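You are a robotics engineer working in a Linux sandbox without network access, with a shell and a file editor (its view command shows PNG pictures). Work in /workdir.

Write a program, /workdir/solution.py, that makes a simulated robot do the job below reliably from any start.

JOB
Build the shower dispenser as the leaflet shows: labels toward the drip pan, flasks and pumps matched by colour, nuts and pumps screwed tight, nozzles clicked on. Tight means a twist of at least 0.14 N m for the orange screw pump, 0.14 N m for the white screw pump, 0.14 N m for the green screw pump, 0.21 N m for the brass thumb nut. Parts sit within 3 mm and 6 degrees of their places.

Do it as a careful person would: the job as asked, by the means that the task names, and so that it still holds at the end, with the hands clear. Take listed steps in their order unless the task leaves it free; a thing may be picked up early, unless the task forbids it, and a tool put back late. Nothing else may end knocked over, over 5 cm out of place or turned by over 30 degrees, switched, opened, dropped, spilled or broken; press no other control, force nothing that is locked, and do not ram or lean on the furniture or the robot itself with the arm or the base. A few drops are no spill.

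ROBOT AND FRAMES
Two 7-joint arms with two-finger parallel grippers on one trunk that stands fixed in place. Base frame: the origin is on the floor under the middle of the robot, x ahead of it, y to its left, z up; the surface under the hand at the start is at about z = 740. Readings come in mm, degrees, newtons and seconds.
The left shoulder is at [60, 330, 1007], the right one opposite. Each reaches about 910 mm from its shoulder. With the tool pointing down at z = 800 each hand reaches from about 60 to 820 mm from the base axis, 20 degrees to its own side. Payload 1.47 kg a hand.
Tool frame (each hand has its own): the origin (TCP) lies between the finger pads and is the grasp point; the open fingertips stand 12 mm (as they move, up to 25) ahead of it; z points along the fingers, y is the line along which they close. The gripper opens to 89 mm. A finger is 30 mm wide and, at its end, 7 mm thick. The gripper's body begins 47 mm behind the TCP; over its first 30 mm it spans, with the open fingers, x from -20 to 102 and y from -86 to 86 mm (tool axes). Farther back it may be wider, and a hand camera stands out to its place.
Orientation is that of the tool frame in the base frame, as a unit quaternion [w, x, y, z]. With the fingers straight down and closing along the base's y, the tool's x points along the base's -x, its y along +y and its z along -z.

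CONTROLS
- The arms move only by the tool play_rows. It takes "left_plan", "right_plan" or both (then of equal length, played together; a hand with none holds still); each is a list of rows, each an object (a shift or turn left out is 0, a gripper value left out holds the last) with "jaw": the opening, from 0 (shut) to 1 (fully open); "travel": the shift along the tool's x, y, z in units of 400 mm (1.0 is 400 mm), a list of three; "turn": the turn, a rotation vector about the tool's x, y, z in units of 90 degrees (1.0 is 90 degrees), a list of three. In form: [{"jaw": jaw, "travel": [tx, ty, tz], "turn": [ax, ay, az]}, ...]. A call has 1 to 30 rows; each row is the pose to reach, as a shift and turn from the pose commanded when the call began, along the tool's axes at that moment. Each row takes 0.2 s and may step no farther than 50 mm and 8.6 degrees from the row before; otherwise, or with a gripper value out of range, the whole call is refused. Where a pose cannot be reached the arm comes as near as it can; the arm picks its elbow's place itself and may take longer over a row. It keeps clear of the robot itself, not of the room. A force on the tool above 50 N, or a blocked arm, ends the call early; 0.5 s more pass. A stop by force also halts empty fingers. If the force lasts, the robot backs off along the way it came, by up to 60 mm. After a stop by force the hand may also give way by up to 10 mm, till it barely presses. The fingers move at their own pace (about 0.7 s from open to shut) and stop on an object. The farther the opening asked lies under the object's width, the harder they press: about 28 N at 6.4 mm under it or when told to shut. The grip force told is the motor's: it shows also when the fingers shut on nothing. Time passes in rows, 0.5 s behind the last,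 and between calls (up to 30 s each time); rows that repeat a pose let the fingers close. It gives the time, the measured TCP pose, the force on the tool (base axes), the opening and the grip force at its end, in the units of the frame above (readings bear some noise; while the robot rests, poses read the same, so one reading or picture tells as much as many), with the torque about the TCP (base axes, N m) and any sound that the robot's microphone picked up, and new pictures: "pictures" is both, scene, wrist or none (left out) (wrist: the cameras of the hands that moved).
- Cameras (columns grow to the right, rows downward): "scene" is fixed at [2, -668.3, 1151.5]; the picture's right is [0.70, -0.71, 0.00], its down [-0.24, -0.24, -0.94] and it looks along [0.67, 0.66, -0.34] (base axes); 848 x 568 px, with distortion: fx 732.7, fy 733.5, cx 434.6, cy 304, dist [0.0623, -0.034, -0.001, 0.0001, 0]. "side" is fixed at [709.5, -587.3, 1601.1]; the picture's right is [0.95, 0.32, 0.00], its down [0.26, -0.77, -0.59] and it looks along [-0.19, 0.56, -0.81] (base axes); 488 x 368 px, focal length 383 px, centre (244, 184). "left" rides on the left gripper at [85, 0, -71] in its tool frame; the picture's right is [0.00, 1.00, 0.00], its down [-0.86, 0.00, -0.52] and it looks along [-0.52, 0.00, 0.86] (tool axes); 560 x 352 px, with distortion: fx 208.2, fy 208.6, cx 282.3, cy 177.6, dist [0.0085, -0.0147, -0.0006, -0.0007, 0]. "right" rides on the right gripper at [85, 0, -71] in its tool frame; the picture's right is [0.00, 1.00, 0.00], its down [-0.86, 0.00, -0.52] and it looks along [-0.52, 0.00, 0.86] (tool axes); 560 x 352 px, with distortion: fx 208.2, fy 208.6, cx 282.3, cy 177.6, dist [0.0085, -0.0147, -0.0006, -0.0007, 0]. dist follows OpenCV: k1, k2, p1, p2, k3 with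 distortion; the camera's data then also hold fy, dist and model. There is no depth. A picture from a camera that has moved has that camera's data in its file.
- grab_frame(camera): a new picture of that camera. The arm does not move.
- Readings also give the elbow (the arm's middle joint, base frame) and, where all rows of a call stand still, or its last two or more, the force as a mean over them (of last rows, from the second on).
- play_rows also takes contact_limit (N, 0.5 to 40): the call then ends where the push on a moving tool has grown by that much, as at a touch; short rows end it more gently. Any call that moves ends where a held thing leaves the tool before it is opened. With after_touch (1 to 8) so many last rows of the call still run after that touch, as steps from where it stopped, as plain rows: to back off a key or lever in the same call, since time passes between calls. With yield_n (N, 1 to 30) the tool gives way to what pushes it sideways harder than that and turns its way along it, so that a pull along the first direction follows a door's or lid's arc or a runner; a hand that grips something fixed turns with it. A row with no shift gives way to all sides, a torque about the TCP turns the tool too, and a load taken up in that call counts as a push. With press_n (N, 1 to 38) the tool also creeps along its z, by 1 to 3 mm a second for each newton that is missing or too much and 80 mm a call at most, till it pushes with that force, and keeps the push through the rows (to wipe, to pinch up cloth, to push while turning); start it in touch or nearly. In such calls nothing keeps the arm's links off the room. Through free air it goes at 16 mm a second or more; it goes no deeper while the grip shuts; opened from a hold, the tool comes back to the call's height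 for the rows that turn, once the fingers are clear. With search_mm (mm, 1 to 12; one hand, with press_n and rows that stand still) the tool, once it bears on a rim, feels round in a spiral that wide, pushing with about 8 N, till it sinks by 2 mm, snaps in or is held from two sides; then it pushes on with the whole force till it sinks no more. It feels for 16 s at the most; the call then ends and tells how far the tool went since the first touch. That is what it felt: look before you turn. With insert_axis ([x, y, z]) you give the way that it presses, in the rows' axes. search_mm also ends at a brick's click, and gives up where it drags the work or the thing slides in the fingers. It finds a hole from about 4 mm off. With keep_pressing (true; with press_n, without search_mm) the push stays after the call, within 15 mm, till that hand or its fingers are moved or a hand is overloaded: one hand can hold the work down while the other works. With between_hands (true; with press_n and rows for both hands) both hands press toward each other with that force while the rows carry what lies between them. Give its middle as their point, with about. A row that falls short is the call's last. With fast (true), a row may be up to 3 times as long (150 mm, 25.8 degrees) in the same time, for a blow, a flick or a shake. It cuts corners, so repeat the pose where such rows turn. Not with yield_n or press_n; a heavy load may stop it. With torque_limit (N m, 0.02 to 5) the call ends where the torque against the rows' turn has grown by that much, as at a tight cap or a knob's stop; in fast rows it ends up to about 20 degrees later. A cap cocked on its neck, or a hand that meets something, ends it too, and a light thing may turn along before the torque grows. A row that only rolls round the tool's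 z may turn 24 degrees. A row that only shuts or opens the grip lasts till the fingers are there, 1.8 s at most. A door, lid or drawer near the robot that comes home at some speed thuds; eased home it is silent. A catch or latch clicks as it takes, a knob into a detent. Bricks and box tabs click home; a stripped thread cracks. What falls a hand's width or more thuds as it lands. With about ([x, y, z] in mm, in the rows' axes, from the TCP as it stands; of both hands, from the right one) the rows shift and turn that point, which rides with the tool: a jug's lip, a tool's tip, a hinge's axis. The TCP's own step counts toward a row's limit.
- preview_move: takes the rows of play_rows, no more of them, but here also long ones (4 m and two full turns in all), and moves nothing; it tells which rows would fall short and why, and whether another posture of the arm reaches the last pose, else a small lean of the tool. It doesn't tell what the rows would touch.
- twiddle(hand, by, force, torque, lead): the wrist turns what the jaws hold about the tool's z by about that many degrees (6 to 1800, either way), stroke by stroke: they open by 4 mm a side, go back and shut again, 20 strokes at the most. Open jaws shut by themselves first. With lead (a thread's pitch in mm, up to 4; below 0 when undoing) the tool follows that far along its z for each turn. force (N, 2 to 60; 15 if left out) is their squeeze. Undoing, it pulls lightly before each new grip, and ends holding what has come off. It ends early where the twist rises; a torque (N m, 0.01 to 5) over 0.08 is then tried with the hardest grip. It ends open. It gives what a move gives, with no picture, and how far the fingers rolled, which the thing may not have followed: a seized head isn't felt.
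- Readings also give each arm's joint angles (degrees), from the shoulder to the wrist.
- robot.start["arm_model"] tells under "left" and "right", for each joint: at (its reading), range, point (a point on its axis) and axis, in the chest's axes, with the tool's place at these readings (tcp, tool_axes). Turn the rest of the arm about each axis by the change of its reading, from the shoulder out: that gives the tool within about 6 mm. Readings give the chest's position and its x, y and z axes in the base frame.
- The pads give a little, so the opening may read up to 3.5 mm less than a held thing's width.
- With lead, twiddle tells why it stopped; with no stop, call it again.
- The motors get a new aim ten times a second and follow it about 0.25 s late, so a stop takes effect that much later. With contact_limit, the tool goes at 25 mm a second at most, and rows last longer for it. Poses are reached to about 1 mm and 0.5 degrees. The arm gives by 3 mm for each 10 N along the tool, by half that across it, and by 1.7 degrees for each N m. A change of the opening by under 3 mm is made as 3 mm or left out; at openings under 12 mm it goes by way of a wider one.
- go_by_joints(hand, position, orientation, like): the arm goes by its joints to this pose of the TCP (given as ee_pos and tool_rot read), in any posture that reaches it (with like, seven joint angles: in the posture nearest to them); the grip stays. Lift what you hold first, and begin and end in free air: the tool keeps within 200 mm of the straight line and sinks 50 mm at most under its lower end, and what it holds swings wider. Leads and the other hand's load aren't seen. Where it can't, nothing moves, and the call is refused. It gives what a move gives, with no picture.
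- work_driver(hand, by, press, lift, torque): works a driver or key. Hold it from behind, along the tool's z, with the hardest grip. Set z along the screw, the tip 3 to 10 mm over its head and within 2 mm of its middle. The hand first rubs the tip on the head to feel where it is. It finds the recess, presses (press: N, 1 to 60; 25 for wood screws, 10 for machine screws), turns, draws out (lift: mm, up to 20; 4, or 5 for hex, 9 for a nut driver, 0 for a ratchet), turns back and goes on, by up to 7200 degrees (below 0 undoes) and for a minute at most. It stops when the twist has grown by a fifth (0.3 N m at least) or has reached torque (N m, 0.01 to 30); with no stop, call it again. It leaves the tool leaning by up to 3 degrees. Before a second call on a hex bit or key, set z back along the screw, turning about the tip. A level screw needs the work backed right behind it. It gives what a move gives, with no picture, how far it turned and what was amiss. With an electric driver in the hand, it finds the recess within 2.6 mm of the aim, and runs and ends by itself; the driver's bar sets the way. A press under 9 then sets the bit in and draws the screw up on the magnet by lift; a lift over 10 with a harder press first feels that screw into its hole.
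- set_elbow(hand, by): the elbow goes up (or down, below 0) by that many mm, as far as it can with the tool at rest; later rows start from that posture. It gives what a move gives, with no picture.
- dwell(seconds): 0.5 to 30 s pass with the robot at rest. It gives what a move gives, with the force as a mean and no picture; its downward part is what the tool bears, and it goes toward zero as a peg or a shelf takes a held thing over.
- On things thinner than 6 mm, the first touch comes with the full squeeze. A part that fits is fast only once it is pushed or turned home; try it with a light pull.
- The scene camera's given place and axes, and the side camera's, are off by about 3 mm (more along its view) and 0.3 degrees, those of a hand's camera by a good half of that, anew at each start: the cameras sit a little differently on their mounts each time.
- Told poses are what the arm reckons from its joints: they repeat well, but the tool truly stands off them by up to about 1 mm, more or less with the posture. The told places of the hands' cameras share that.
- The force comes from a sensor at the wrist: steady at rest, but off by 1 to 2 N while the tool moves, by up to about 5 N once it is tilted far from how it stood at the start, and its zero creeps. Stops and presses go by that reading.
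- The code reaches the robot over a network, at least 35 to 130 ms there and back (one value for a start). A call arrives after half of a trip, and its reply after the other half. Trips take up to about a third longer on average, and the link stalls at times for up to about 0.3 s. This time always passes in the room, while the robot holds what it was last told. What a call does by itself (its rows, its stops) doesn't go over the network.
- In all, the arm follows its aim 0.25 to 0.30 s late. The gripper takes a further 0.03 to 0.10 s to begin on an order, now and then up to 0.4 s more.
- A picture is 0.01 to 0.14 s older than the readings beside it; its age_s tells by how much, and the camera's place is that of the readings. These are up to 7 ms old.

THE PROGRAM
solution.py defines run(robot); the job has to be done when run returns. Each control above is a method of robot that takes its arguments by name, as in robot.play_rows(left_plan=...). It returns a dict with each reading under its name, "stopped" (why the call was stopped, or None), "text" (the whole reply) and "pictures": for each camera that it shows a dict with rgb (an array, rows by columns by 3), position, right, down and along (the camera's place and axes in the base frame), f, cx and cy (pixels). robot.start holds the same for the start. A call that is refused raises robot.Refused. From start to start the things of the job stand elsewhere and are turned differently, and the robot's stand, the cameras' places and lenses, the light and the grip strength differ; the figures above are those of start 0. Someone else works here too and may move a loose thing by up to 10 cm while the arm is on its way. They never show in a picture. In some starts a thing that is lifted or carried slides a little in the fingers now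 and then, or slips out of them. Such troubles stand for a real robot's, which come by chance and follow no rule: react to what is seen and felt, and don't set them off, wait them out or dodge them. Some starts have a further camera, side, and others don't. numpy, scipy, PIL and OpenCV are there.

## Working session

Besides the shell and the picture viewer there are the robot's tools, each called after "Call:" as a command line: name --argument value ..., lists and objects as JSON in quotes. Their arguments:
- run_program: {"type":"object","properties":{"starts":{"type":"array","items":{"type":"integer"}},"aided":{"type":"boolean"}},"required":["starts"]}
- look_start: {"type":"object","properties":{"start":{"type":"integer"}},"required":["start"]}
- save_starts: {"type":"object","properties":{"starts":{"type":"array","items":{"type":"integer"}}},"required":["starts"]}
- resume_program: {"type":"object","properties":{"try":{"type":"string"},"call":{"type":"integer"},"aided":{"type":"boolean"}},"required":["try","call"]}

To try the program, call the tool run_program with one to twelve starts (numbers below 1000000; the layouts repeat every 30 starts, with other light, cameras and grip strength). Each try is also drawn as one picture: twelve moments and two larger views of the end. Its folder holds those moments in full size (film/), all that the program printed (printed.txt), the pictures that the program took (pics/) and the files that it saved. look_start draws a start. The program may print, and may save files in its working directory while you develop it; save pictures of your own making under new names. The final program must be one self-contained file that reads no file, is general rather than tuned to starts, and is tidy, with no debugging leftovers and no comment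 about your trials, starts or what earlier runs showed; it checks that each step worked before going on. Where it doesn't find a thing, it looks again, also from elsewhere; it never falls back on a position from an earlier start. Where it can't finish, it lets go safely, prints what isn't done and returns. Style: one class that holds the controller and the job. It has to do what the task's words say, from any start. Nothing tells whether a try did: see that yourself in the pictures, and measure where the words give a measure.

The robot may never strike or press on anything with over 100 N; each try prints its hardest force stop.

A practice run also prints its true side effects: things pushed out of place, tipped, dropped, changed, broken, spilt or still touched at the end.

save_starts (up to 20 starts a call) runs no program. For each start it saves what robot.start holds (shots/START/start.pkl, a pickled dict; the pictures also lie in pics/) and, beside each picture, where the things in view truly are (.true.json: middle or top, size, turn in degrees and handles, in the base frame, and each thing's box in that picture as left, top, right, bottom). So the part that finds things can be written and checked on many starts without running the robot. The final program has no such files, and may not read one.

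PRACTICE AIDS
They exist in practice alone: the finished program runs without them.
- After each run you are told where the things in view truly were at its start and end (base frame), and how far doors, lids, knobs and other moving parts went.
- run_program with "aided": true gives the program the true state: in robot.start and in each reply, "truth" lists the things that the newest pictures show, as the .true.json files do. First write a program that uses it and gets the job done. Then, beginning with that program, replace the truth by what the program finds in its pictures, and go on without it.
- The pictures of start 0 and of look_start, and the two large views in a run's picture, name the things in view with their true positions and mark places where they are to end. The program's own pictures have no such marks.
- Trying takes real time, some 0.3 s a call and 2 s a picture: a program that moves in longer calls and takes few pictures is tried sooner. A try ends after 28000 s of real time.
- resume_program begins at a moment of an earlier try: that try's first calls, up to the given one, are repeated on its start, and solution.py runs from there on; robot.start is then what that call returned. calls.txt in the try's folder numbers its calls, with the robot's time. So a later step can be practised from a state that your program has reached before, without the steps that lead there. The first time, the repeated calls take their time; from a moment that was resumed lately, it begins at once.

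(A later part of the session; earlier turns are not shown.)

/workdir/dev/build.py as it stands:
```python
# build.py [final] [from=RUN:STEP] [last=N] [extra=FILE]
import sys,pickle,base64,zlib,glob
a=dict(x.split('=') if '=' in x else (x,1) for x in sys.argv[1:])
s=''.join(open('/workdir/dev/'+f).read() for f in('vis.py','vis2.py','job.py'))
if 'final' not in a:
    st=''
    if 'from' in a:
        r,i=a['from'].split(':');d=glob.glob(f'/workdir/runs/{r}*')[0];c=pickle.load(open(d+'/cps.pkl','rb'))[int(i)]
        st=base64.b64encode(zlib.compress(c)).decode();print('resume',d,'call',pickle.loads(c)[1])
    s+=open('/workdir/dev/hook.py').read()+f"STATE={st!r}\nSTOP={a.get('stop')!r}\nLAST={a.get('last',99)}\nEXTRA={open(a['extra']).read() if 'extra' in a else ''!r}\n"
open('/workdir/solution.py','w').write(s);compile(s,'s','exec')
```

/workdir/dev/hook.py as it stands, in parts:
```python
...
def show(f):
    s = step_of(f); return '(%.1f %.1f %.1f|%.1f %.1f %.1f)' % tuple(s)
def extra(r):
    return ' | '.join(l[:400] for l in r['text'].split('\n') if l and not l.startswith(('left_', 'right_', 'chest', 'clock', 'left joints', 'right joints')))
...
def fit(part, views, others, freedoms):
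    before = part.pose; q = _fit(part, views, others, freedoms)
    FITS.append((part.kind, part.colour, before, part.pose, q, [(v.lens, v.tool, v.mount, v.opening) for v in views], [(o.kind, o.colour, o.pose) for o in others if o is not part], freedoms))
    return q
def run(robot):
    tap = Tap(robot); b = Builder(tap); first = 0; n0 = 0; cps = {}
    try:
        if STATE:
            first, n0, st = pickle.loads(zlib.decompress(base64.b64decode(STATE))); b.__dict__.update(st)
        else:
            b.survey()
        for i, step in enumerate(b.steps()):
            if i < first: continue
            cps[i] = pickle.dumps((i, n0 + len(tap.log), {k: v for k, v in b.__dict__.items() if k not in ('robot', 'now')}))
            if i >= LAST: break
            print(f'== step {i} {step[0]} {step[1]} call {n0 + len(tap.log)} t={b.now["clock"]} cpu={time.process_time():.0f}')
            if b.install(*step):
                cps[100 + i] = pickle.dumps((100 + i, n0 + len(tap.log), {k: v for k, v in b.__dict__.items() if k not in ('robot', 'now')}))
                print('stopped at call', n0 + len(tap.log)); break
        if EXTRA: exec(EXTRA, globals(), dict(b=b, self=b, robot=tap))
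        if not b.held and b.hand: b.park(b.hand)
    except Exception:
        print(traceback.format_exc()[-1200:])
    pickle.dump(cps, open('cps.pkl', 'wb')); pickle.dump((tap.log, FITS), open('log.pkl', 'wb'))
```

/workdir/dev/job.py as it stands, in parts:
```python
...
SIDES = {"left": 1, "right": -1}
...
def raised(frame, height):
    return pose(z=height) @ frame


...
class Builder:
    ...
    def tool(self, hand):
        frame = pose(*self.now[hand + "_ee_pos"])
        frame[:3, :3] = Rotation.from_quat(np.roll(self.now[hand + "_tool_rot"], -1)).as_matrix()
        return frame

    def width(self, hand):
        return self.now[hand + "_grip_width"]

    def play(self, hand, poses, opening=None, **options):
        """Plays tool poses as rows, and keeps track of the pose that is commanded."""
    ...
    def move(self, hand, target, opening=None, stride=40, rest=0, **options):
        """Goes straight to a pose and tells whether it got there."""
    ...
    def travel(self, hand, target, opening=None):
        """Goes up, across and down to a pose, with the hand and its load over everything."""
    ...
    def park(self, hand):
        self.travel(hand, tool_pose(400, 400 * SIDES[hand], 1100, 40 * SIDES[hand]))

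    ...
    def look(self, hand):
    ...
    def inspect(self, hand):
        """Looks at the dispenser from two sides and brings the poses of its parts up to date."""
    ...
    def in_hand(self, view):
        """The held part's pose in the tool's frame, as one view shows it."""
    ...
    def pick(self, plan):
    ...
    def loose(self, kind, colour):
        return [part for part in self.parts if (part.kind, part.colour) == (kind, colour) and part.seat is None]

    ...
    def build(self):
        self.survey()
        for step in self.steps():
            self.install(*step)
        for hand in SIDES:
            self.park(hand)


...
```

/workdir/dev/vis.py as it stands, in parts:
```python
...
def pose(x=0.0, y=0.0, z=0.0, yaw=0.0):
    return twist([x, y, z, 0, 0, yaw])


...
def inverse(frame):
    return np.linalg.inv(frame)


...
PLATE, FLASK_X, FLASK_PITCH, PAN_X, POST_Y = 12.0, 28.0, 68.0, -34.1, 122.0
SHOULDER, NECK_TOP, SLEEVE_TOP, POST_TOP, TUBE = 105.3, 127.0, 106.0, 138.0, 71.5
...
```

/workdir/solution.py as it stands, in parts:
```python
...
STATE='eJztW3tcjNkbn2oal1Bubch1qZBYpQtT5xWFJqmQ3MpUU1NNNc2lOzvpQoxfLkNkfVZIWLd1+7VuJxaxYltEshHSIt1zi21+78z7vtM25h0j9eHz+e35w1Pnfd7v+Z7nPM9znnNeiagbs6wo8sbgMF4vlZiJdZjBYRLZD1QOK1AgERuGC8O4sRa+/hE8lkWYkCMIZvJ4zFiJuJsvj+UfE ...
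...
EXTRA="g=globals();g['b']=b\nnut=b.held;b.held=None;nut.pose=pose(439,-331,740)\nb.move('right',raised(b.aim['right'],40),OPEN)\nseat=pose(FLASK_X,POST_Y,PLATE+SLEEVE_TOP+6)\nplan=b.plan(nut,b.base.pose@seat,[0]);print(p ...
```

Call:
resume_program --try "011_start9" --call 247

```text
start 9: the program ran to its end; ended at 671 s after 37 calls; force stops 0; side effects: none; picture: runs/012_start9/film.png
truly, at the start (base frame, mm): dispenser base middle [573.0, -2.0, 809.0], turned -75.0 degrees; square shampoo flask middle [697.0, 381.0, 803.0], turned -121.0 degrees; square conditioner flask middle [629.0, 238.0, 803.0], turned -111.0 degrees; square body wash flask middle [780.0, 218.0, 803.0], turned -115.0 degrees; yoke plate middle [715.0, 0.0, 759.0], turned -90.0 degrees; post sleeve middle [568.0, 233.0, 793.0], turned -118.0 degrees; post sleeve middle [640.0, 342.0, 793.0], turned -80.0 degrees; blue drip pan middle [493.0, 272.0, 750.0], turned -105.0 degrees; drip grid middle [438.0, 54.0, 755.0], turned -91.0 degrees; orange screw pump middle [670.0, -300.0, 803.0], turned -90.0 degrees; black nozzle middle [539.0, -230.0, 749.0], turned -95.0 degrees; white screw pump middle [670.0, -360.0, 803.0], turned -90.0 degrees; black nozzle middle [530.0, -288.0, 749.0], turned -114.0 degrees; green screw pump middle [670.0, -240.0, 803.0], turned -90.0 degrees; black nozzle middle [556.0, -408.0, 749.0], turned -67.0 degrees; brass thumb nut middle [441.0, -260.0, 750.0], turned -56.0 degrees
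truly, at the end (base frame, mm): dispenser base middle [572.0, -2.0, 809.0], turned -75.0 degrees; square shampoo flask middle [583.0, 70.0, 816.0], turned -75.0 degrees; square conditioner flask middle [601.0, 5.0, 816.0], turned 105.0 degrees; square body wash flask middle [618.0, -61.0, 816.0], turned -75.0 degrees; yoke plate middle [601.0, 6.0, 861.0], turned -75.0 degrees; post sleeve middle [632.0, -113.0, 805.0], turned -43.0 degrees; post sleeve middle [570.0, 123.0, 805.0], turned -65.0 degrees; blue drip pan middle [540.0, -11.0, 762.0], turned -75.0 degrees; drip grid middle [542.0, -11.0, 771.0], turned -75.0 degrees; orange screw pump middle [670.0, -300.0, 803.0], turned -90.0 degrees; black nozzle middle [539.0, -230.0, 749.0], turned -95.0 degrees; white screw pump middle [670.0, -360.0, 803.0], turned -90.0 degrees; black nozzle middle [530.0, -288.0, 749.0], turned -114.0 degrees; green screw pump middle [670.0, -240.0, 803.0], turned -90.0 degrees; black nozzle middle [556.0, -408.0, 749.0], turned -67.0 degrees; brass thumb nut middle [569.0, 123.0, 874.0], turned -7.0 degrees
('right', 0, 315, 0)
  seen (-0.7 0.3 0.0|0.0 0.0 0.0) 0.81
  seen (-0.0 -0.2 -0.2|0.0 0.0 0.0) 0.71
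  width 28.0 None (0.3 -0.6 -0.1|-0.1 -0.2 0.0)
  held (-0.1 -0.1 -0.2|0.0 0.0 0.0) 0.54
  force [0.4, 0.0, -0.9]
  held (0.5 -0.5 -0.8|0.1 0.0 0.0) 0.82
touch 481.4 (0.0 0.9 6.9|-0.0 -0.1 0.1) [0.5, 0.2, 0.3] [-0.03, 0.07, 0.0] 28.0
fingers rolled: 180.0 | strokes: 2
180 492.1 (0.2 0.2 7.0|-0.7 0.5 -179.9) [0.5, 0.0, 0.0] [0.01, 0.08, 0.0] 41.9
   nut (0.4 0.4 6.2|-0.7 0.3 -179.9) 0.6703416241839913
fingers rolled: 360.0 | strokes: 4
360 522.9 (-0.6 1.4 5.6|0.4 -0.4 179.8) [0.7, 0.2, 0.0] [-0.03, 0.11, -0.01] 41.9
   nut (-0.4 1.4 4.0|0.3 -0.3 179.8) 0.700596445432328
fingers rolled: 360.0 | strokes: 4
360 553.7 (-0.2 1.1 4.1|-0.6 0.9 -179.9) [0.4, 0.2, 0.2] [-0.03, 0.07, -0.01] 41.9
   nut (-0.1 1.1 3.0|-0.5 0.9 -179.9) 0.6426739404678988
fingers rolled: 720.0 | strokes: 6
720 606.8 (-0.7 2.0 2.6|-0.0 -2.2 180.0) [0.5, 0.1, 0.2] [-0.02, 0.08, 0.0] 41.9
   nut (-0.4 2.0 0.1|-0.2 -2.2 180.0) 0.6986012701539936
fingers rolled: 556.0 | strokes: 6 | stopped: the twist at the wrist rose to the torque asked for
1800 657.5 (-0.8 1.2 1.0|-0.0 1.7 -152.3) [0.4, 0.1, 0.1] [-0.01, 0.06, -0.01] 42.4
   nut (-0.7 1.2 -1.6|0.0 1.7 -152.2) 0.7368212319403036
  base (-0.7 0.2 -0.8|-0.0 -0.0 0.1) 0.68
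```

```bash
cd /workdir
python3 - <<'EOF'
import pickle
L,F=pickle.load(open('runs/012_start9/log.pkl','rb'))
for n,k,r in L:
    if n=='twiddle': last=r
print({a:b for a,b in last.items() if not a.startswith(('left','right_','chest','text'))})
s=open('dev/hook.py').read()
s=s.replace('''        if not b.held and b.hand: b.park(b.hand)
''','''        cps[200] = pickle.dumps((200, n0 + len(tap.log), {k: v for k, v in b.__dict__.items() if k not in ('robot', 'now')})); print('end call', n0 + len(tap.log))
        if not b.held and b.hand and not EXTRA: b.park(b.hand)
''').replace("first, n0, st = pickle.loads(zlib.decompress(base64.b64decode(STATE))); b.__dict__.update(st)","first, n0, st = pickle.loads(zlib.decompress(base64.b64decode(STATE))); b.__dict__.update(st); n0 = N0 or n0")
open('dev/hook.py','w').write(s)
s=open('dev/build.py').read()
s=s.replace('''STOP={a''','''N0={a.get('n0',0)}\\nSTOP={a''')
open('dev/build.py','w').write(s)
EOF
cat > dev/e1.py <<'EOF'
g=globals();g['b']=b
nut=b.held;b.held=None;nut.seat=pose(FLASK_X,POST_Y,PLATE+SLEEVE_TOP+6)
b.aim={k:v for k,v in zip(SIDES,map(b.tool,SIDES))};b.inspect('right')
seat=pose(FLASK_X,-FLASK_PITCH,PLATE+SLEEVE_TOP+6)
part=b.loose('pump','green')[0]
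plan=b.plan(part,b.base.pose@seat,[0]);print(plan.info)
b.pick(plan);h=plan.hand;g['h']=h
goal=b.base.pose@seat@plan.turn;g['goal']=goal;g['part']=part
def st(t):
    b.play(h,[b.aim[h]]*3)
    print(t,b.now['clock'],show(inverse(goal)@b.tool(h)@inverse(part.grasp)),b.now[h+'_wrist_force'],b.now[h+'_ft_torque'],b.width(h))
g['st']=st
b.travel(h,raised(goal@part.grasp,95));b.in_hand(b.look(h))
b.move(h,raised(goal@part.grasp,22),stride=20,contact_limit=4);b.look(h)
b.play(h,[raised(goal@part.grasp,z) for z in np.arange(20,-2,-1.)],contact_limit=4);st('touch');b.look(h)
b.held=None
for by,tq in ((180,.2),(360,.2),(360,.2),(1800,.2),(200,.3),(200,.45)):
    b.now=robot.twiddle(hand=h,by=by,lead=3,torque=tq);b.aim[h]=b.tool(h);print(extra(b.now));st(by)
    v=b.look(h);part.pose=v.tool@inverse(part.grasp);q=fit(part,[v],b.parts,np.diag([.3,.3,2,0,0,0]));print('   pump',show(inverse(goal)@part.pose),q)
b.move(h,raised(b.aim[h],45));V=b.inspect(h);q=fit(part,V,b.parts,np.diag([1,1,2,0,0,0]));print('   pump',show(inverse(goal)@part.pose),q)
part.seat=inverse(b.base.pose)@part.pose
seat=pose(*part.seat[:2,3],part.seat[2,3]+24.5)
part=b.loose('nozzle','black')[2];plan=b.plan(part,b.base.pose@seat,[0]);print(plan.info)
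b.pick(plan);goal=b.base.pose@seat@plan.turn;g['goal']=goal;g['part']=part
b.travel(h,raised(goal@part.grasp,16));b.in_hand(b.look(h))
b.play(h,[raised(goal@part.grasp,z) for z in np.arange(14,-2,-1.)],contact_limit=4);st('touch');b.look(h)
EOF
python3 dev/build.py from=011_start9:108 extra=dev/e1.py n0=284
```

```text
{'stopped': 'the twist at the wrist rose to the torque asked for', 'clock': 656.3, 'fingers rolled': 556.0, 'strokes': 6, 'pictures': {}}
resume /workdir/runs/011_start9 call 247
```

Call:
resume_program --try "012_start9" --call 284

```text
start 9: the program ran to its end; ended at 860 s after 61 calls; force stops 0; side effects: disp head0 is still touched; picture: runs/013_start9/film.png
truly, at the start (base frame, mm): dispenser base middle [573.0, -2.0, 809.0], turned -75.0 degrees; square shampoo flask middle [697.0, 381.0, 803.0], turned -121.0 degrees; square conditioner flask middle [629.0, 238.0, 803.0], turned -111.0 degrees; square body wash flask middle [780.0, 218.0, 803.0], turned -115.0 degrees; yoke plate middle [715.0, 0.0, 759.0], turned -90.0 degrees; post sleeve middle [568.0, 233.0, 793.0], turned -118.0 degrees; post sleeve middle [640.0, 342.0, 793.0], turned -80.0 degrees; blue drip pan middle [493.0, 272.0, 750.0], turned -105.0 degrees; drip grid middle [438.0, 54.0, 755.0], turned -91.0 degrees; orange screw pump middle [670.0, -300.0, 803.0], turned -90.0 degrees; black nozzle middle [539.0, -230.0, 749.0], turned -95.0 degrees; white screw pump middle [670.0, -360.0, 803.0], turned -90.0 degrees; black nozzle middle [530.0, -288.0, 749.0], turned -114.0 degrees; green screw pump middle [670.0, -240.0, 803.0], turned -90.0 degrees; black nozzle middle [556.0, -408.0, 749.0], turned -67.0 degrees; brass thumb nut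 middle [441.0, -260.0, 750.0], turned -56.0 degrees
truly, at the end (base frame, mm): dispenser base middle [572.0, -2.0, 809.0], turned -75.0 degrees; square shampoo flask middle [583.0, 70.0, 816.0], turned -75.0 degrees; square conditioner flask middle [601.0, 5.0, 816.0], turned 105.0 degrees; square body wash flask middle [618.0, -61.0, 816.0], turned -74.0 degrees; yoke plate middle [601.0, 6.0, 861.0], turned -75.0 degrees; post sleeve middle [632.0, -113.0, 805.0], turned -43.0 degrees; post sleeve middle [570.0, 123.0, 805.0], turned -65.0 degrees; blue drip pan middle [540.0, -11.0, 762.0], turned -75.0 degrees; drip grid middle [542.0, -11.0, 771.0], turned -75.0 degrees; orange screw pump middle [670.0, -300.0, 803.0], turned -90.0 degrees; black nozzle middle [604.0, -64.0, 908.0], turned -75.0 degrees; white screw pump middle [670.0, -360.0, 803.0], turned -90.0 degrees; black nozzle middle [530.0, -288.0, 749.0], turned -114.0 degrees; green screw pump middle [618.0, -61.0, 848.0], turned -73.0 degrees; black nozzle middle [556.0, -408.0, 749.0], turned -67.0 degrees; brass thumb nut middle [569.0, 123.0, 874.0], turned -7.0 degrees
  base (0.2 0.2 -1.0|-0.0 -0.0 -0.1) 0.81
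('right', 0, 315, 315)
  seen (-0.7 0.3 0.0|0.0 0.0 0.0) 0.54
  seen (-0.1 -0.0 -0.2|0.0 0.0 0.0) 0.52
  width 32.0 None (0.1 0.5 0.0|0.0 0.0 0.0)
  held (-0.1 0.2 -0.2|0.3 0.2 0.0) 0.23
  force [0.4, 0.1, 0.0]
  held (-0.0 -0.0 -0.3|-0.1 -0.1 0.0) 0.56
touch 706.5 (-0.2 0.1 9.5|-0.3 -0.0 -0.0) [0.5, 0.0, 0.3] [-0.02, 0.07, 0.0] 32.0
fingers rolled: 180.0 | strokes: 2
180 717.1 (-1.5 -0.1 8.1|-0.1 -0.0 179.8) [0.4, 0.1, 0.2] [-0.02, 0.06, -0.01] 48.0
   pump (-0.8 0.7 7.6|-0.2 -0.1 179.8) 0.6497288770164884
fingers rolled: 360.0 | strokes: 4
360 748.7 (-1.3 -0.9 5.7|0.1 -0.3 179.8) [0.4, 0.2, 0.0] [-0.03, 0.05, -0.01] 48.0
   pump (-0.4 0.0 4.9|0.0 -0.3 179.8) 0.5339981925463707
fingers rolled: 166.0 | strokes: 4 | stopped: the twist at the wrist rose to the torque asked for
360 777.0 (-0.6 -0.6 4.2|-0.1 0.7 -123.9) [0.4, 0.2, 0.2] [-0.04, 0.05, -0.01] 47.7
   pump (-0.8 0.4 2.8|-0.1 0.6 -123.8) 0.3759010415525723
fingers rolled: 1.0 | strokes: 2 | stopped: the twist at the wrist rose to the torque asked for
1800 791.8 (-0.5 -0.6 4.3|-0.1 0.5 -135.0) [0.3, 0.2, 0.3] [-0.03, 0.04, -0.01] 47.7
   pump (-0.5 0.6 3.1|-0.0 0.5 -135.1) 0.4725241481749658
fingers rolled: 7.0 | strokes: 2 | stopped: the twist at the wrist rose to the torque asked for
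200 806.9 (-0.6 -0.3 4.2|-0.1 0.5 -146.1) [0.3, 0.2, 0.3] [-0.03, 0.04, -0.01] 46.7
   pump (-0.5 0.6 3.1|0.0 0.5 -146.1) 0.5066310434829483
fingers rolled: 9.0 | strokes: 2 | stopped: the twist at the wrist rose to the torque asked for
200 822.3 (-0.2 -0.7 4.2|0.2 0.2 -169.8) [0.4, 0.3, 0.2] [-0.05, 0.05, 0.0] 47.7
   pump (0.2 0.0 3.7|0.2 0.1 -169.7) 0.5616813249814528
  base (0.1 0.0 -0.3|-0.0 -0.0 -0.0) 0.76
   pump (-0.6 0.2 2.8|0.2 0.1 -169.7) 0.8037878358938205
('right', 0, 180, 180)
  seen (-0.4 0.5 0.0|0.0 0.0 -0.2) 0.95
  seen (0.2 0.1 -0.1|0.0 0.0 -0.3) 0.87
  width 22.7 None (0.2 -0.6 0.1|-0.2 0.1 0.0)
  held (0.1 -0.2 0.1|-0.2 0.7 0.2) 0.8
  force [0.6, 0.1, 0.1]
  held (-0.0 -0.0 -0.2|0.0 0.8 0.2) 0.91
touch 859.0 (0.7 0.5 8.4|-0.2 0.0 0.2) [0.5, 0.1, 0.1] [-0.01, 0.08, -0.02] 22.7
end call 345
```

```bash
cd /workdir && ls dev runs && wc -l dev/*.py
```

```text
dev:
build.py
calls.py
e1.py
geo.py
geofit.py
hook.py
io_.py
job.py
lay.py
mont.py
off.py
q.py
q2.py
tsurvey.py
vis.py
vis2.py
x1.py
x2.py
x3.py
xlib.py

runs:
003_start0
004_start0
005_start0
005_start1
005_start12
005_start14
005_start16
005_start2
005_start20
005_start23
005_start24
005_start28
005_start3
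005_start9
006_start0
007_start0
008_start0
008_start1
008_start9
009_start9
010_start9
011_start9
012_start9
013_start9
   11 dev/build.py
    9 dev/calls.py
   26 dev/e1.py
  103 dev/geo.py
   48 dev/geofit.py
   43 dev/hook.py
   29 dev/io_.py
  428 dev/job.py
    9 dev/lay.py
   15 dev/mont.py
   25 dev/off.py
    9 dev/q.py
   18 dev/q2.py
   18 dev/tsurvey.py
  354 dev/vis.py
  160 dev/vis2.py
   30 dev/x1.py
   75 dev/x2.py
   16 dev/x3.py
   44 dev/xlib.py
 1470 total
```

```bash
cd /workdir && cat dev/vis.py
```

```text
"""Builds the shower dispenser in the order of its leaflet.

The parts are found with the hand cameras: first by colour, then exactly by laying the edges
of their known shapes onto the pictures. Each part is looked at again before it is gripped,
in the hand, and in its place. Lengths are in mm, angles in degrees, poses are 4 x 4 matrices.
"""
import itertools
from types import SimpleNamespace as Record

import cv2
import numpy as np
from scipy import ndimage
from scipy.spatial.transform import Rotation

# ---------------------------------------------------------------------------------- poses

UP = np.array([0.0, 0.0, 1.0])


def pose(x=0.0, y=0.0, z=0.0, yaw=0.0):
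    return twist([x, y, z, 0, 0, yaw])


def twist(step):
    """The pose made of a shift and a rotation vector."""
    result = np.eye(4)
    result[:3, :3] = Rotation.from_rotvec(step[3:], degrees=True).as_matrix()
    result[:3, 3] = step[:3]
    return result


def step_of(frame):
    return np.r_[frame[:3, 3], Rotation.from_matrix(frame[:3, :3]).as_rotvec(degrees=True)]


def inverse(frame):
    return np.linalg.inv(frame)


def carry(frame, points):
    return np.asarray(points, float) @ frame[:3, :3].T + frame[:3, 3]


def unit(vectors):
    return vectors / (np.linalg.norm(vectors, axis=-1, keepdims=True) + 1e-12)


def wrap(angle, period=360):
    return (angle + period / 2) % period - period / 2


def yaw_of(frame):
    return np.degrees(np.arctan2(frame[1, 0], frame[0, 0]))


def tilt_of(frame):
    return np.degrees(np.arccos(np.clip(frame[2, 2], -1, 1)))


# --------------------------------------------------------------------------------- shapes
# A shape is a list of upright blocks and rods in the part's frame, whose origin is the middle
# of its foot. On the built dispenser x points from the drip pan to the flasks. Colours are
# given as ratios to the colour of the table.

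COLOURS = {
    "black": (0.27, 0.29, 0.33), "steel": (1.1, 1.2, 1.42), "white": (1.05, 1.13, 1.27),
    "blue": (0.3, 0.5, 1.0), "orange": (1.0, 0.58, 0.25), "green": (0.33, 0.66, 0.5),
    "brass": (1.0, 0.82, 0.25), "wood": (0.85, 0.68, 0.55), "hole": (0.16, 0.16, 0.16),
}
ROUND, MIDDLE, HALF, COLOUR, BEVEL = 0, slice(1, 4), slice(4, 7), slice(7, 10), 10
PLATE, FLASK_X, FLASK_PITCH, PAN_X, POST_Y = 12.0, 28.0, 68.0, -34.1, 122.0
SHOULDER, NECK_TOP, SLEEVE_TOP, POST_TOP, TUBE = 105.3, 127.0, 106.0, 138.0, 71.5


def block(x, y, low, high, depth, width, colour, bevel=0.0):
    return [(0, x, y, (low + high) / 2, depth / 2, width / 2, (high - low) / 2,
             *np.log(COLOURS[colour]), bevel)]


def rod(x, y, low, high, diameter, colour, bevel=0.0):
    return [(1, *block(x, y, low, high, diameter, diameter, colour, bevel)[0][1:])]


def spots(x, ys, height, diameter, colour="hole"):
    return sum((rod(x, y, height, height + 0.05, diameter, colour) for y in ys), [])


def walls(x, y, high, depth, width, wall):
    return sum((block(x + side * (depth + wall) / 2, y, PLATE, high, wall, width + 2 * wall, "black")
                + block(x, y + side * (width + wall) / 2, PLATE, high, depth, wall, "black")
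                for side in (-1, 1)), [])


def shape_of(kind, colour):
    pockets, posts = (-FLASK_PITCH, 0, FLASK_PITCH), (-POST_Y, POST_Y)
    return np.array({
        "base": block(-0.8, 0, 0, PLATE, 125, 280, "steel", 1) + walls(PAN_X, 0, 17, 44, 172, 2.6)
        + sum((walls(FLASK_X, y, 25.4, 46, 46, 3.4) for y in pockets), [])
        + sum((rod(FLASK_X, y, PLATE, POST_TOP, 8.2, "steel") for y in posts), []),
        "pan": block(0, 0, 0, 20, 42, 170, "blue", 2),
        "grid": block(0, 0, 12.7, 14.7, 33, 161, "steel") + block(0, 0, 0, 12.7, 28, 150, "steel")
        + block(0, 0, 14.7, 30, 5.5, 26, "steel") + spots(0, (-68, -48, -28, 28, 48, 68), 14.7, 9.2),
        "flask": block(0, 0, 0, SHOULDER, 44, 44, colour, 4.5)
        + rod(0, 0, SHOULDER, NECK_TOP, 23.4, colour) + spots(0, [0], NECK_TOP, 17.4),
        "sleeve": rod(0, 0, 0, SLEEVE_TOP, 22, "black"),
        "yoke": block(0, 0, 0, 6, 38, 272, "steel") + spots(0, pockets, 6, 26) + spots(0, posts, 6, 8.8),
        "nut": rod(0, 0, 0, 20, 28, "brass", 1),
        "pump": rod(0, 0, 0, 18, 32.3, colour, 2.5) + rod(0, 0, 18, 24.5, 14.6, "black")
        + rod(0, 0, 24.5, 34.5, 8, "white") + rod(0, 0, -TUBE, 0, 5, "white"),
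        "nozzle": rod(0, 0, 0, 18, 22.2, "black") + block(-25, 0, 11.5, 17, 30, 7.4, "black", 1),
        "rack": block(0, 0, 0, 4, 60, 190, "wood") + block(0, 0, 73, 81.3, 44, 190, "wood")
        + block(0, 89, 4, 73, 44, 12, "wood") + block(0, -89, 4, 73, 44, 12, "wood"),
    }[kind], float)


def new_part(kind, colour, place):
    return Record(kind=kind, colour=colour, shape=shape_of(kind, colour), pose=place, seat=None)


def fingertip(opening):
    """How far the fingertips stand ahead of the TCP: the fingers swing on 55 mm links."""
    return np.sqrt(55 ** 2 - (opening / 2 - 9) ** 2) - 30.0


def gripper_shape(opening):
    """The fingers, then the body and the camera."""
    tip, pad = fingertip(opening), opening / 2
    fingers = [(0, pad + 3.5, tip - 39, tip, 30, 7, "black"),
               (0, pad + 9.5, tip - 39, tip - 7, 17, 7, "black"),
               (0, pad + 11, tip - 52, tip - 39, 31, 16, "black"),
               (0, pad / 2 + 26, -95, tip - 47, 32, pad + 32, "black")]
    solids = [block(x, side * y, *rest) for x, y, *rest in fingers for side in (-1, 1)]
    solids += [block(0, 0, -160, -71, 76, 104, "steel"), block(70, 0, -115, -72, 66, 36, "black")]
    return np.array(sum(solids, []))


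# ------------------------------------------------------------------------------- pictures

MOUNT = np.array([[0, -0.8556, -0.5176, 85], [1, 0, 0, 0], [0, -0.5176, 0.8556, -71], [0, 0, 0, 1]])
TONES = np.array([[0.2, 0.2, 0.2], [0.7, 0, -0.7], [-0.41, 0.82, -0.41]])
SAMPLE = 0.25  # pixels between the samples across an edge


def project(view, points):
    """Pixels of points given in the camera's frame."""
    lens = view.lens
    k1, k2, p1, p2, k3 = lens.get("dist", np.zeros(5))
    x, y = (np.clip(points[..., i] / np.maximum(points[..., 2], 1), -1.8, 1.8) for i in (0, 1))
    r = x * x + y * y
    scale = 1 + r * (k1 + r * (k2 + r * k3))
    u = lens["f"] * (x * scale + 2 * p1 * x * y + p2 * (r + 2 * x * x)) + lens["cx"]
    v = lens.get("fy", lens["f"]) * (y * scale + p1 * (r + 2 * y * y) + 2 * p2 * x * y) + lens["cy"]
    return np.stack([u, v], -1) - 0.5


def in_picture(view, points, border=3):
    pixels = project(view, points)
    size = np.array(view.image.shape[1::-1])
    return (points[..., 2] > 25) & ((pixels > border) & (pixels < size - 1 - border)).all(-1)


def pick_pixels(image, pixels, smooth=cv2.INTER_LINEAR):
    return cv2.remap(image, pixels.astype(np.float32), None, smooth, borderMode=cv2.BORDER_REPLICATE)


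def cast(things, eye, rays):
    """Depth, colour and (thing, solid) number of what rays from the eye meet first."""
    depth, colour = np.full(len(rays), 1e9), np.zeros((len(rays), 3))
    owner = np.full((len(rays), 2), -1)
    for number, thing in enumerate(things):
        shape, local = thing.shape, inverse(thing.pose)
        start, half = carry(local, eye) - shape[:, MIDDLE], shape[:, HALF]
        way = rays @ local[:3, :3].T + 1e-9
        along = -way @ start.T
        near = np.flatnonzero(((start ** 2).sum(1) - along ** 2 < (half ** 2).sum(1)).any(1))
        if not len(near):
            continue
        way = way[near, None]
        walls_at = np.sort([(-half - start) / way, (half - start) / way], axis=0)
        a, b = (way[..., :2] ** 2).sum(-1), (way[..., :2] * start[:, :2]).sum(-1)
        root = np.sqrt(np.maximum(b * b - a * ((start[:, :2] ** 2).sum(-1) - half[:, 0] ** 2), 0))
        is_rod = shape[:, ROUND] > 0
        enter = np.maximum(walls_at[0, ..., 2], np.where(is_rod, (-b - root) / a, walls_at[0, ..., :2].max(-1)))
        leave = np.minimum(walls_at[1, ..., 2], np.where(is_rod, (-b + root) / a, walls_at[1, ..., :2].min(-1)))
        hits = np.where((enter < leave) & (enter > 0), enter, np.inf)
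        first = hits.min(1) < depth[near]
        solid, near = hits.argmin(1)[first], near[first]
        depth[near], colour[near] = hits.min(1)[first], shape[solid, COLOUR]
        owner[near, 0], owner[near, 1] = number, solid
    return depth, colour, owner


def edge_points(shape, eye, spacing):
    """Solid number, place (in half sizes) and direction of points along a shape's edges."""
    found = []
    for number, solid in enumerate(shape):
        half, lines = solid[HALF], []
        if solid[ROUND]:
            angle = np.linspace(0, 2 * np.pi, max(12, int(2 * np.pi * half[0] / spacing)), endpoint=False)
            cos, sin, zero = np.cos(angle), np.sin(angle), 0 * angle
            for level in (-1, 1) if half[2] > 0.5 else (1,):
                found.append(np.c_[zero + number, cos, sin, zero + level, -sin, cos, zero])
            x, y = eye[:2] - solid[1:3]
            if np.hypot(x, y) > 1.05 * half[0]:
                rims = np.arctan2(y, x) + np.array([-1, 1]) * np.arccos(half[0] / np.hypot(x, y))
                lines = [(2, (np.cos(rim), np.sin(rim), 0)) for rim in rims]
        else:
            lines = [(axis, np.insert(corner, axis, 0))
                     for axis in range(3) for corner in itertools.product((-1, 1), repeat=2)]
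        for axis, middle in lines:
            count = int(2 * (half[axis] - solid[BEVEL]) / spacing)
            line = np.tile(np.r_[number, middle, np.eye(3)[axis]], (count, 1))
            line[:, 1 + axis] = ((2 * np.arange(count) + 1 - count) * spacing / 2) / half[axis]
            found.append(line)
    found = np.vstack(found)
    return found[:, 0].astype(int), found[:, 1:4], found[:, 4:]


def scenery(view, part, others):
    """The part, and after it all that may hide it in the view."""
    hand = Record(shape=gripper_shape(view.opening), pose=view.tool)
    return [part, hand] + [other for other in others if other is not part]


def trace(view, part, others, span):
    """Looks for the part's visible edges within span pixels of where its pose puts them.

    For each edge point it gives the strength of the edges found across it, where the strongest
    lies, and by how many pixels the point moves for a shift or turn of the part.
    """
    camera = view.tool @ view.mount
    local = inverse(camera) @ part.pose
    eye = inverse(local)[:3, 3]
    spacing = np.clip(np.linalg.norm(eye - part.shape[0, MIDDLE]) / 80, 1.2, 5)
    number, place, tangent = edge_points(part.shape, eye, spacing)
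    solid = part.shape[number]
    point = solid[:, MIDDLE] + place * solid[:, HALF]
    outward, ray = place * (1 - abs(tangent)), unit(point - eye)
    outward[solid[:, ROUND] > 0] = place[solid[:, ROUND] > 0]
    normal = np.cross(ray, tangent)
    keep = in_picture(view, carry(local, point)) & (np.linalg.norm(normal, axis=1) > 0.25)
    normal = unit(normal) * np.sign((normal * outward).sum(1, keepdims=True) + 1e-9)

    # An edge counts where the model shows one clear change of colour, away from the fingers.
    things = scenery(view, part, others)
    rays = unit(ray + np.array([-0.001, 0.001, -0.011, 0.011])[:, None, None] * normal)
    depth, colour, owner = (found.reshape(4, len(ray), -1) for found in
                            cast(things, camera[:3, 3], rays.reshape(-1, 3) @ part.pose[:3, :3].T))
    change = (colour[1] - colour[0]) @ TONES.T
    keep &= (owner[0, :, 0] == 0) & (owner[0, :, 1] == number) & (depth[1, :, 0] > depth[0, :, 0] - 4)
    keep &= (np.linalg.norm(change, axis=1) > 0.05) & (abs(colour[:2] - colour[2:]).sum((0, 2)) < 0.01)
    keep &= owner[3, :, 0] != 1
    if not keep.any():
        return None
    bevel = solid[:, [BEVEL]] * ((solid[:, [ROUND]] == 0) | (tangent[:, 2:] == 0))
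    point += bevel * (normal - outward) * ((normal * outward).min(1, keepdims=True) > -0.05)
    point, tangent, normal, change = point[keep], tangent[keep], normal[keep], change[keep]

    pixel = project(view, carry(local, point))
    moves = np.stack([project(view, carry(local, point + 0.1 * axis)) - pixel for axis in np.eye(3)], -1) * 10
    across = unit(np.einsum("nij,nj->ni", moves, tangent)[:, ::-1] * [-1, 1])
    slope = np.einsum("ni,nij->nj", across, moves)
    side = np.sign((slope * normal).sum(1, keepdims=True))
    across, slope = across * side, slope * side

    offsets = np.arange(-span - 1, span + 1.01, SAMPLE)
    profile = pick_pixels(view.image, pixel[:, None] + offsets[:, None] * across[:, None], cv2.INTER_CUBIC)
    tones = np.log(profile.clip(0) + 8) @ TONES.T
    rise = np.linalg.norm(profile[:, 8:] - profile[:, :-8], axis=-1)
    likeness = (unit(tones[:, 8:] - tones[:, :-8]) * unit(change)[:, None]).sum(-1).clip(0)
    before, here, after = rise[:, :-2], rise[:, 1:-1], rise[:, 2:]
    strength = (here * likeness[:, 1:-1]) * ((here > before) & (here >= after))
    offset = offsets[5:-5] + SAMPLE * (0.5 * (before - after) / np.minimum(before - 2 * here + after, -1e-6))
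    best = np.arange(len(point)), (strength * (1 - 0.5 * (offsets[5:-5] / span) ** 2)).argmax(1)
    strength = strength ** 2 / (strength ** 2 + 14 ** 2)
    return Record(strength=strength, offset=offset[best].clip(-span, span), weight=strength[best],
                  lever=np.c_[slope, np.radians(np.cross(point, slope))], pixel=pixel)


def sweep(strength, lever):
    """The step, within two units of each freedom, that brings the most edge points onto edges."""
    chance = np.random.default_rng(0)
    best, rows = np.zeros(lever.shape[1]), np.arange(len(lever))
    for size, blur in ((2.0, 1.6), (0.7, 1.0), (0.25, 0.6)):
        gain = ndimage.gaussian_filter1d(strength, blur / SAMPLE, axis=1, mode="constant") * blur / SAMPLE * 2.5
        gain = np.pad(gain.clip(0, 1), ((0, 0), (1, 1)))
        steps = best + size * chance.uniform(-1, 1, (1500, len(best))) * (np.arange(1500) > 0)[:, None]
        column = np.rint(steps @ lever.T / SAMPLE + (gain.shape[1] - 1) / 2).astype(int)
        score = gain[rows, column.clip(0, gain.shape[1] - 1)].mean(1) - 0.003 * (steps ** 2).sum(1)
        best = steps[score.argmax()]
    return best


def settle(lever, offset, weight, taken, slack):
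    """A robust least squares step; the steps taken so far are pulled gently back to zero."""
    step = np.zeros(len(taken))
    for _ in range(8):
        trust = weight / (1 + ((offset - lever @ step) / slack) ** 2) ** 2
        step = np.linalg.solve(lever.T @ (lever * trust[:, None]) + np.eye(len(taken)),
                               lever.T @ (trust * offset) - taken)
    return step


def gather(traces, name):
    return np.concatenate([getattr(found, name) for found in traces])


def fit(part, views, others, freedoms):
    """Moves the part's pose onto its edges in the views and tells how well it fits, 0 to 1.

    Each row of freedoms is a shift and turn in the part's frame, as large as is likely.
    """
    freedoms = np.atleast_2d(freedoms).astype(float)
    freedoms = freedoms[abs(freedoms).sum(1) > 0]
    start, taken, span = part.pose, np.zeros(len(freedoms)), 2
    for stage in ("size", "sweep", 3, 2, 1.5):
        traces = [found for view in views if (found := trace(view, part, others, span))]
        if sum(len(found.offset) for found in traces) < 12:
            part.pose = start
            return 0.0
        lever, offset, weight = gather(traces, "lever") @ freedoms.T, gather(traces, "offset"), gather(traces, "weight")
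        if stage == "size":
            span = int(np.clip(2 * np.percentile(np.linalg.norm(lever, axis=1), 80) + 2, 3, 30))
            continue
        if stage == "sweep":
            thin = slice(None, None, 1 + len(lever) // 500)
            step, span = sweep(gather(traces, "strength")[thin], lever[thin]), 3
        else:
            step, span = settle(lever, offset, weight, taken, stage / 2), 2
        taken += step
        part.pose = start @ twist(taken @ freedoms)
    return float(np.mean(weight * (abs(offset - lever @ step) < 0.9)))


def calibrate(views, base, others):
    """Where one hand's camera truly sits, from its views of the base."""
    loose, base_loose = np.diag([3, 3, 3, 0.25, 0.25, 0.25]), np.diag([3, 3, 0.05, 0.02, 0.02, 1])
    taken, start, to_camera = np.zeros(12), base.pose, pose(*MOUNT[:3, 3])
    for span in (7, 5, 3, 2, 1.5):
        rows = []
        for view in views:
            if found := trace(view, base, others, span):
                frame = inverse(base.pose) @ view.tool @ to_camera
                slope = found.lever[:, :3]
                turn = found.lever[:, 3:] - np.radians(np.cross(frame[:3, 3], slope))
                found.lever = np.c_[-np.c_[slope @ frame[:3, :3], turn @ frame[:3, :3]] @ loose,
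                                    found.lever @ base_loose]
                rows.append(found)
        taken += settle(gather(rows, "lever"), gather(rows, "offset"), gather(rows, "weight"), taken, span / 2)
        base.pose = start @ twist(taken[6:] @ base_loose)
        mount = to_camera @ twist(taken[:6] @ loose) @ inverse(to_camera) @ MOUNT
        for view in views:
            view.mount, view.layers = mount, {}
    return mount
```

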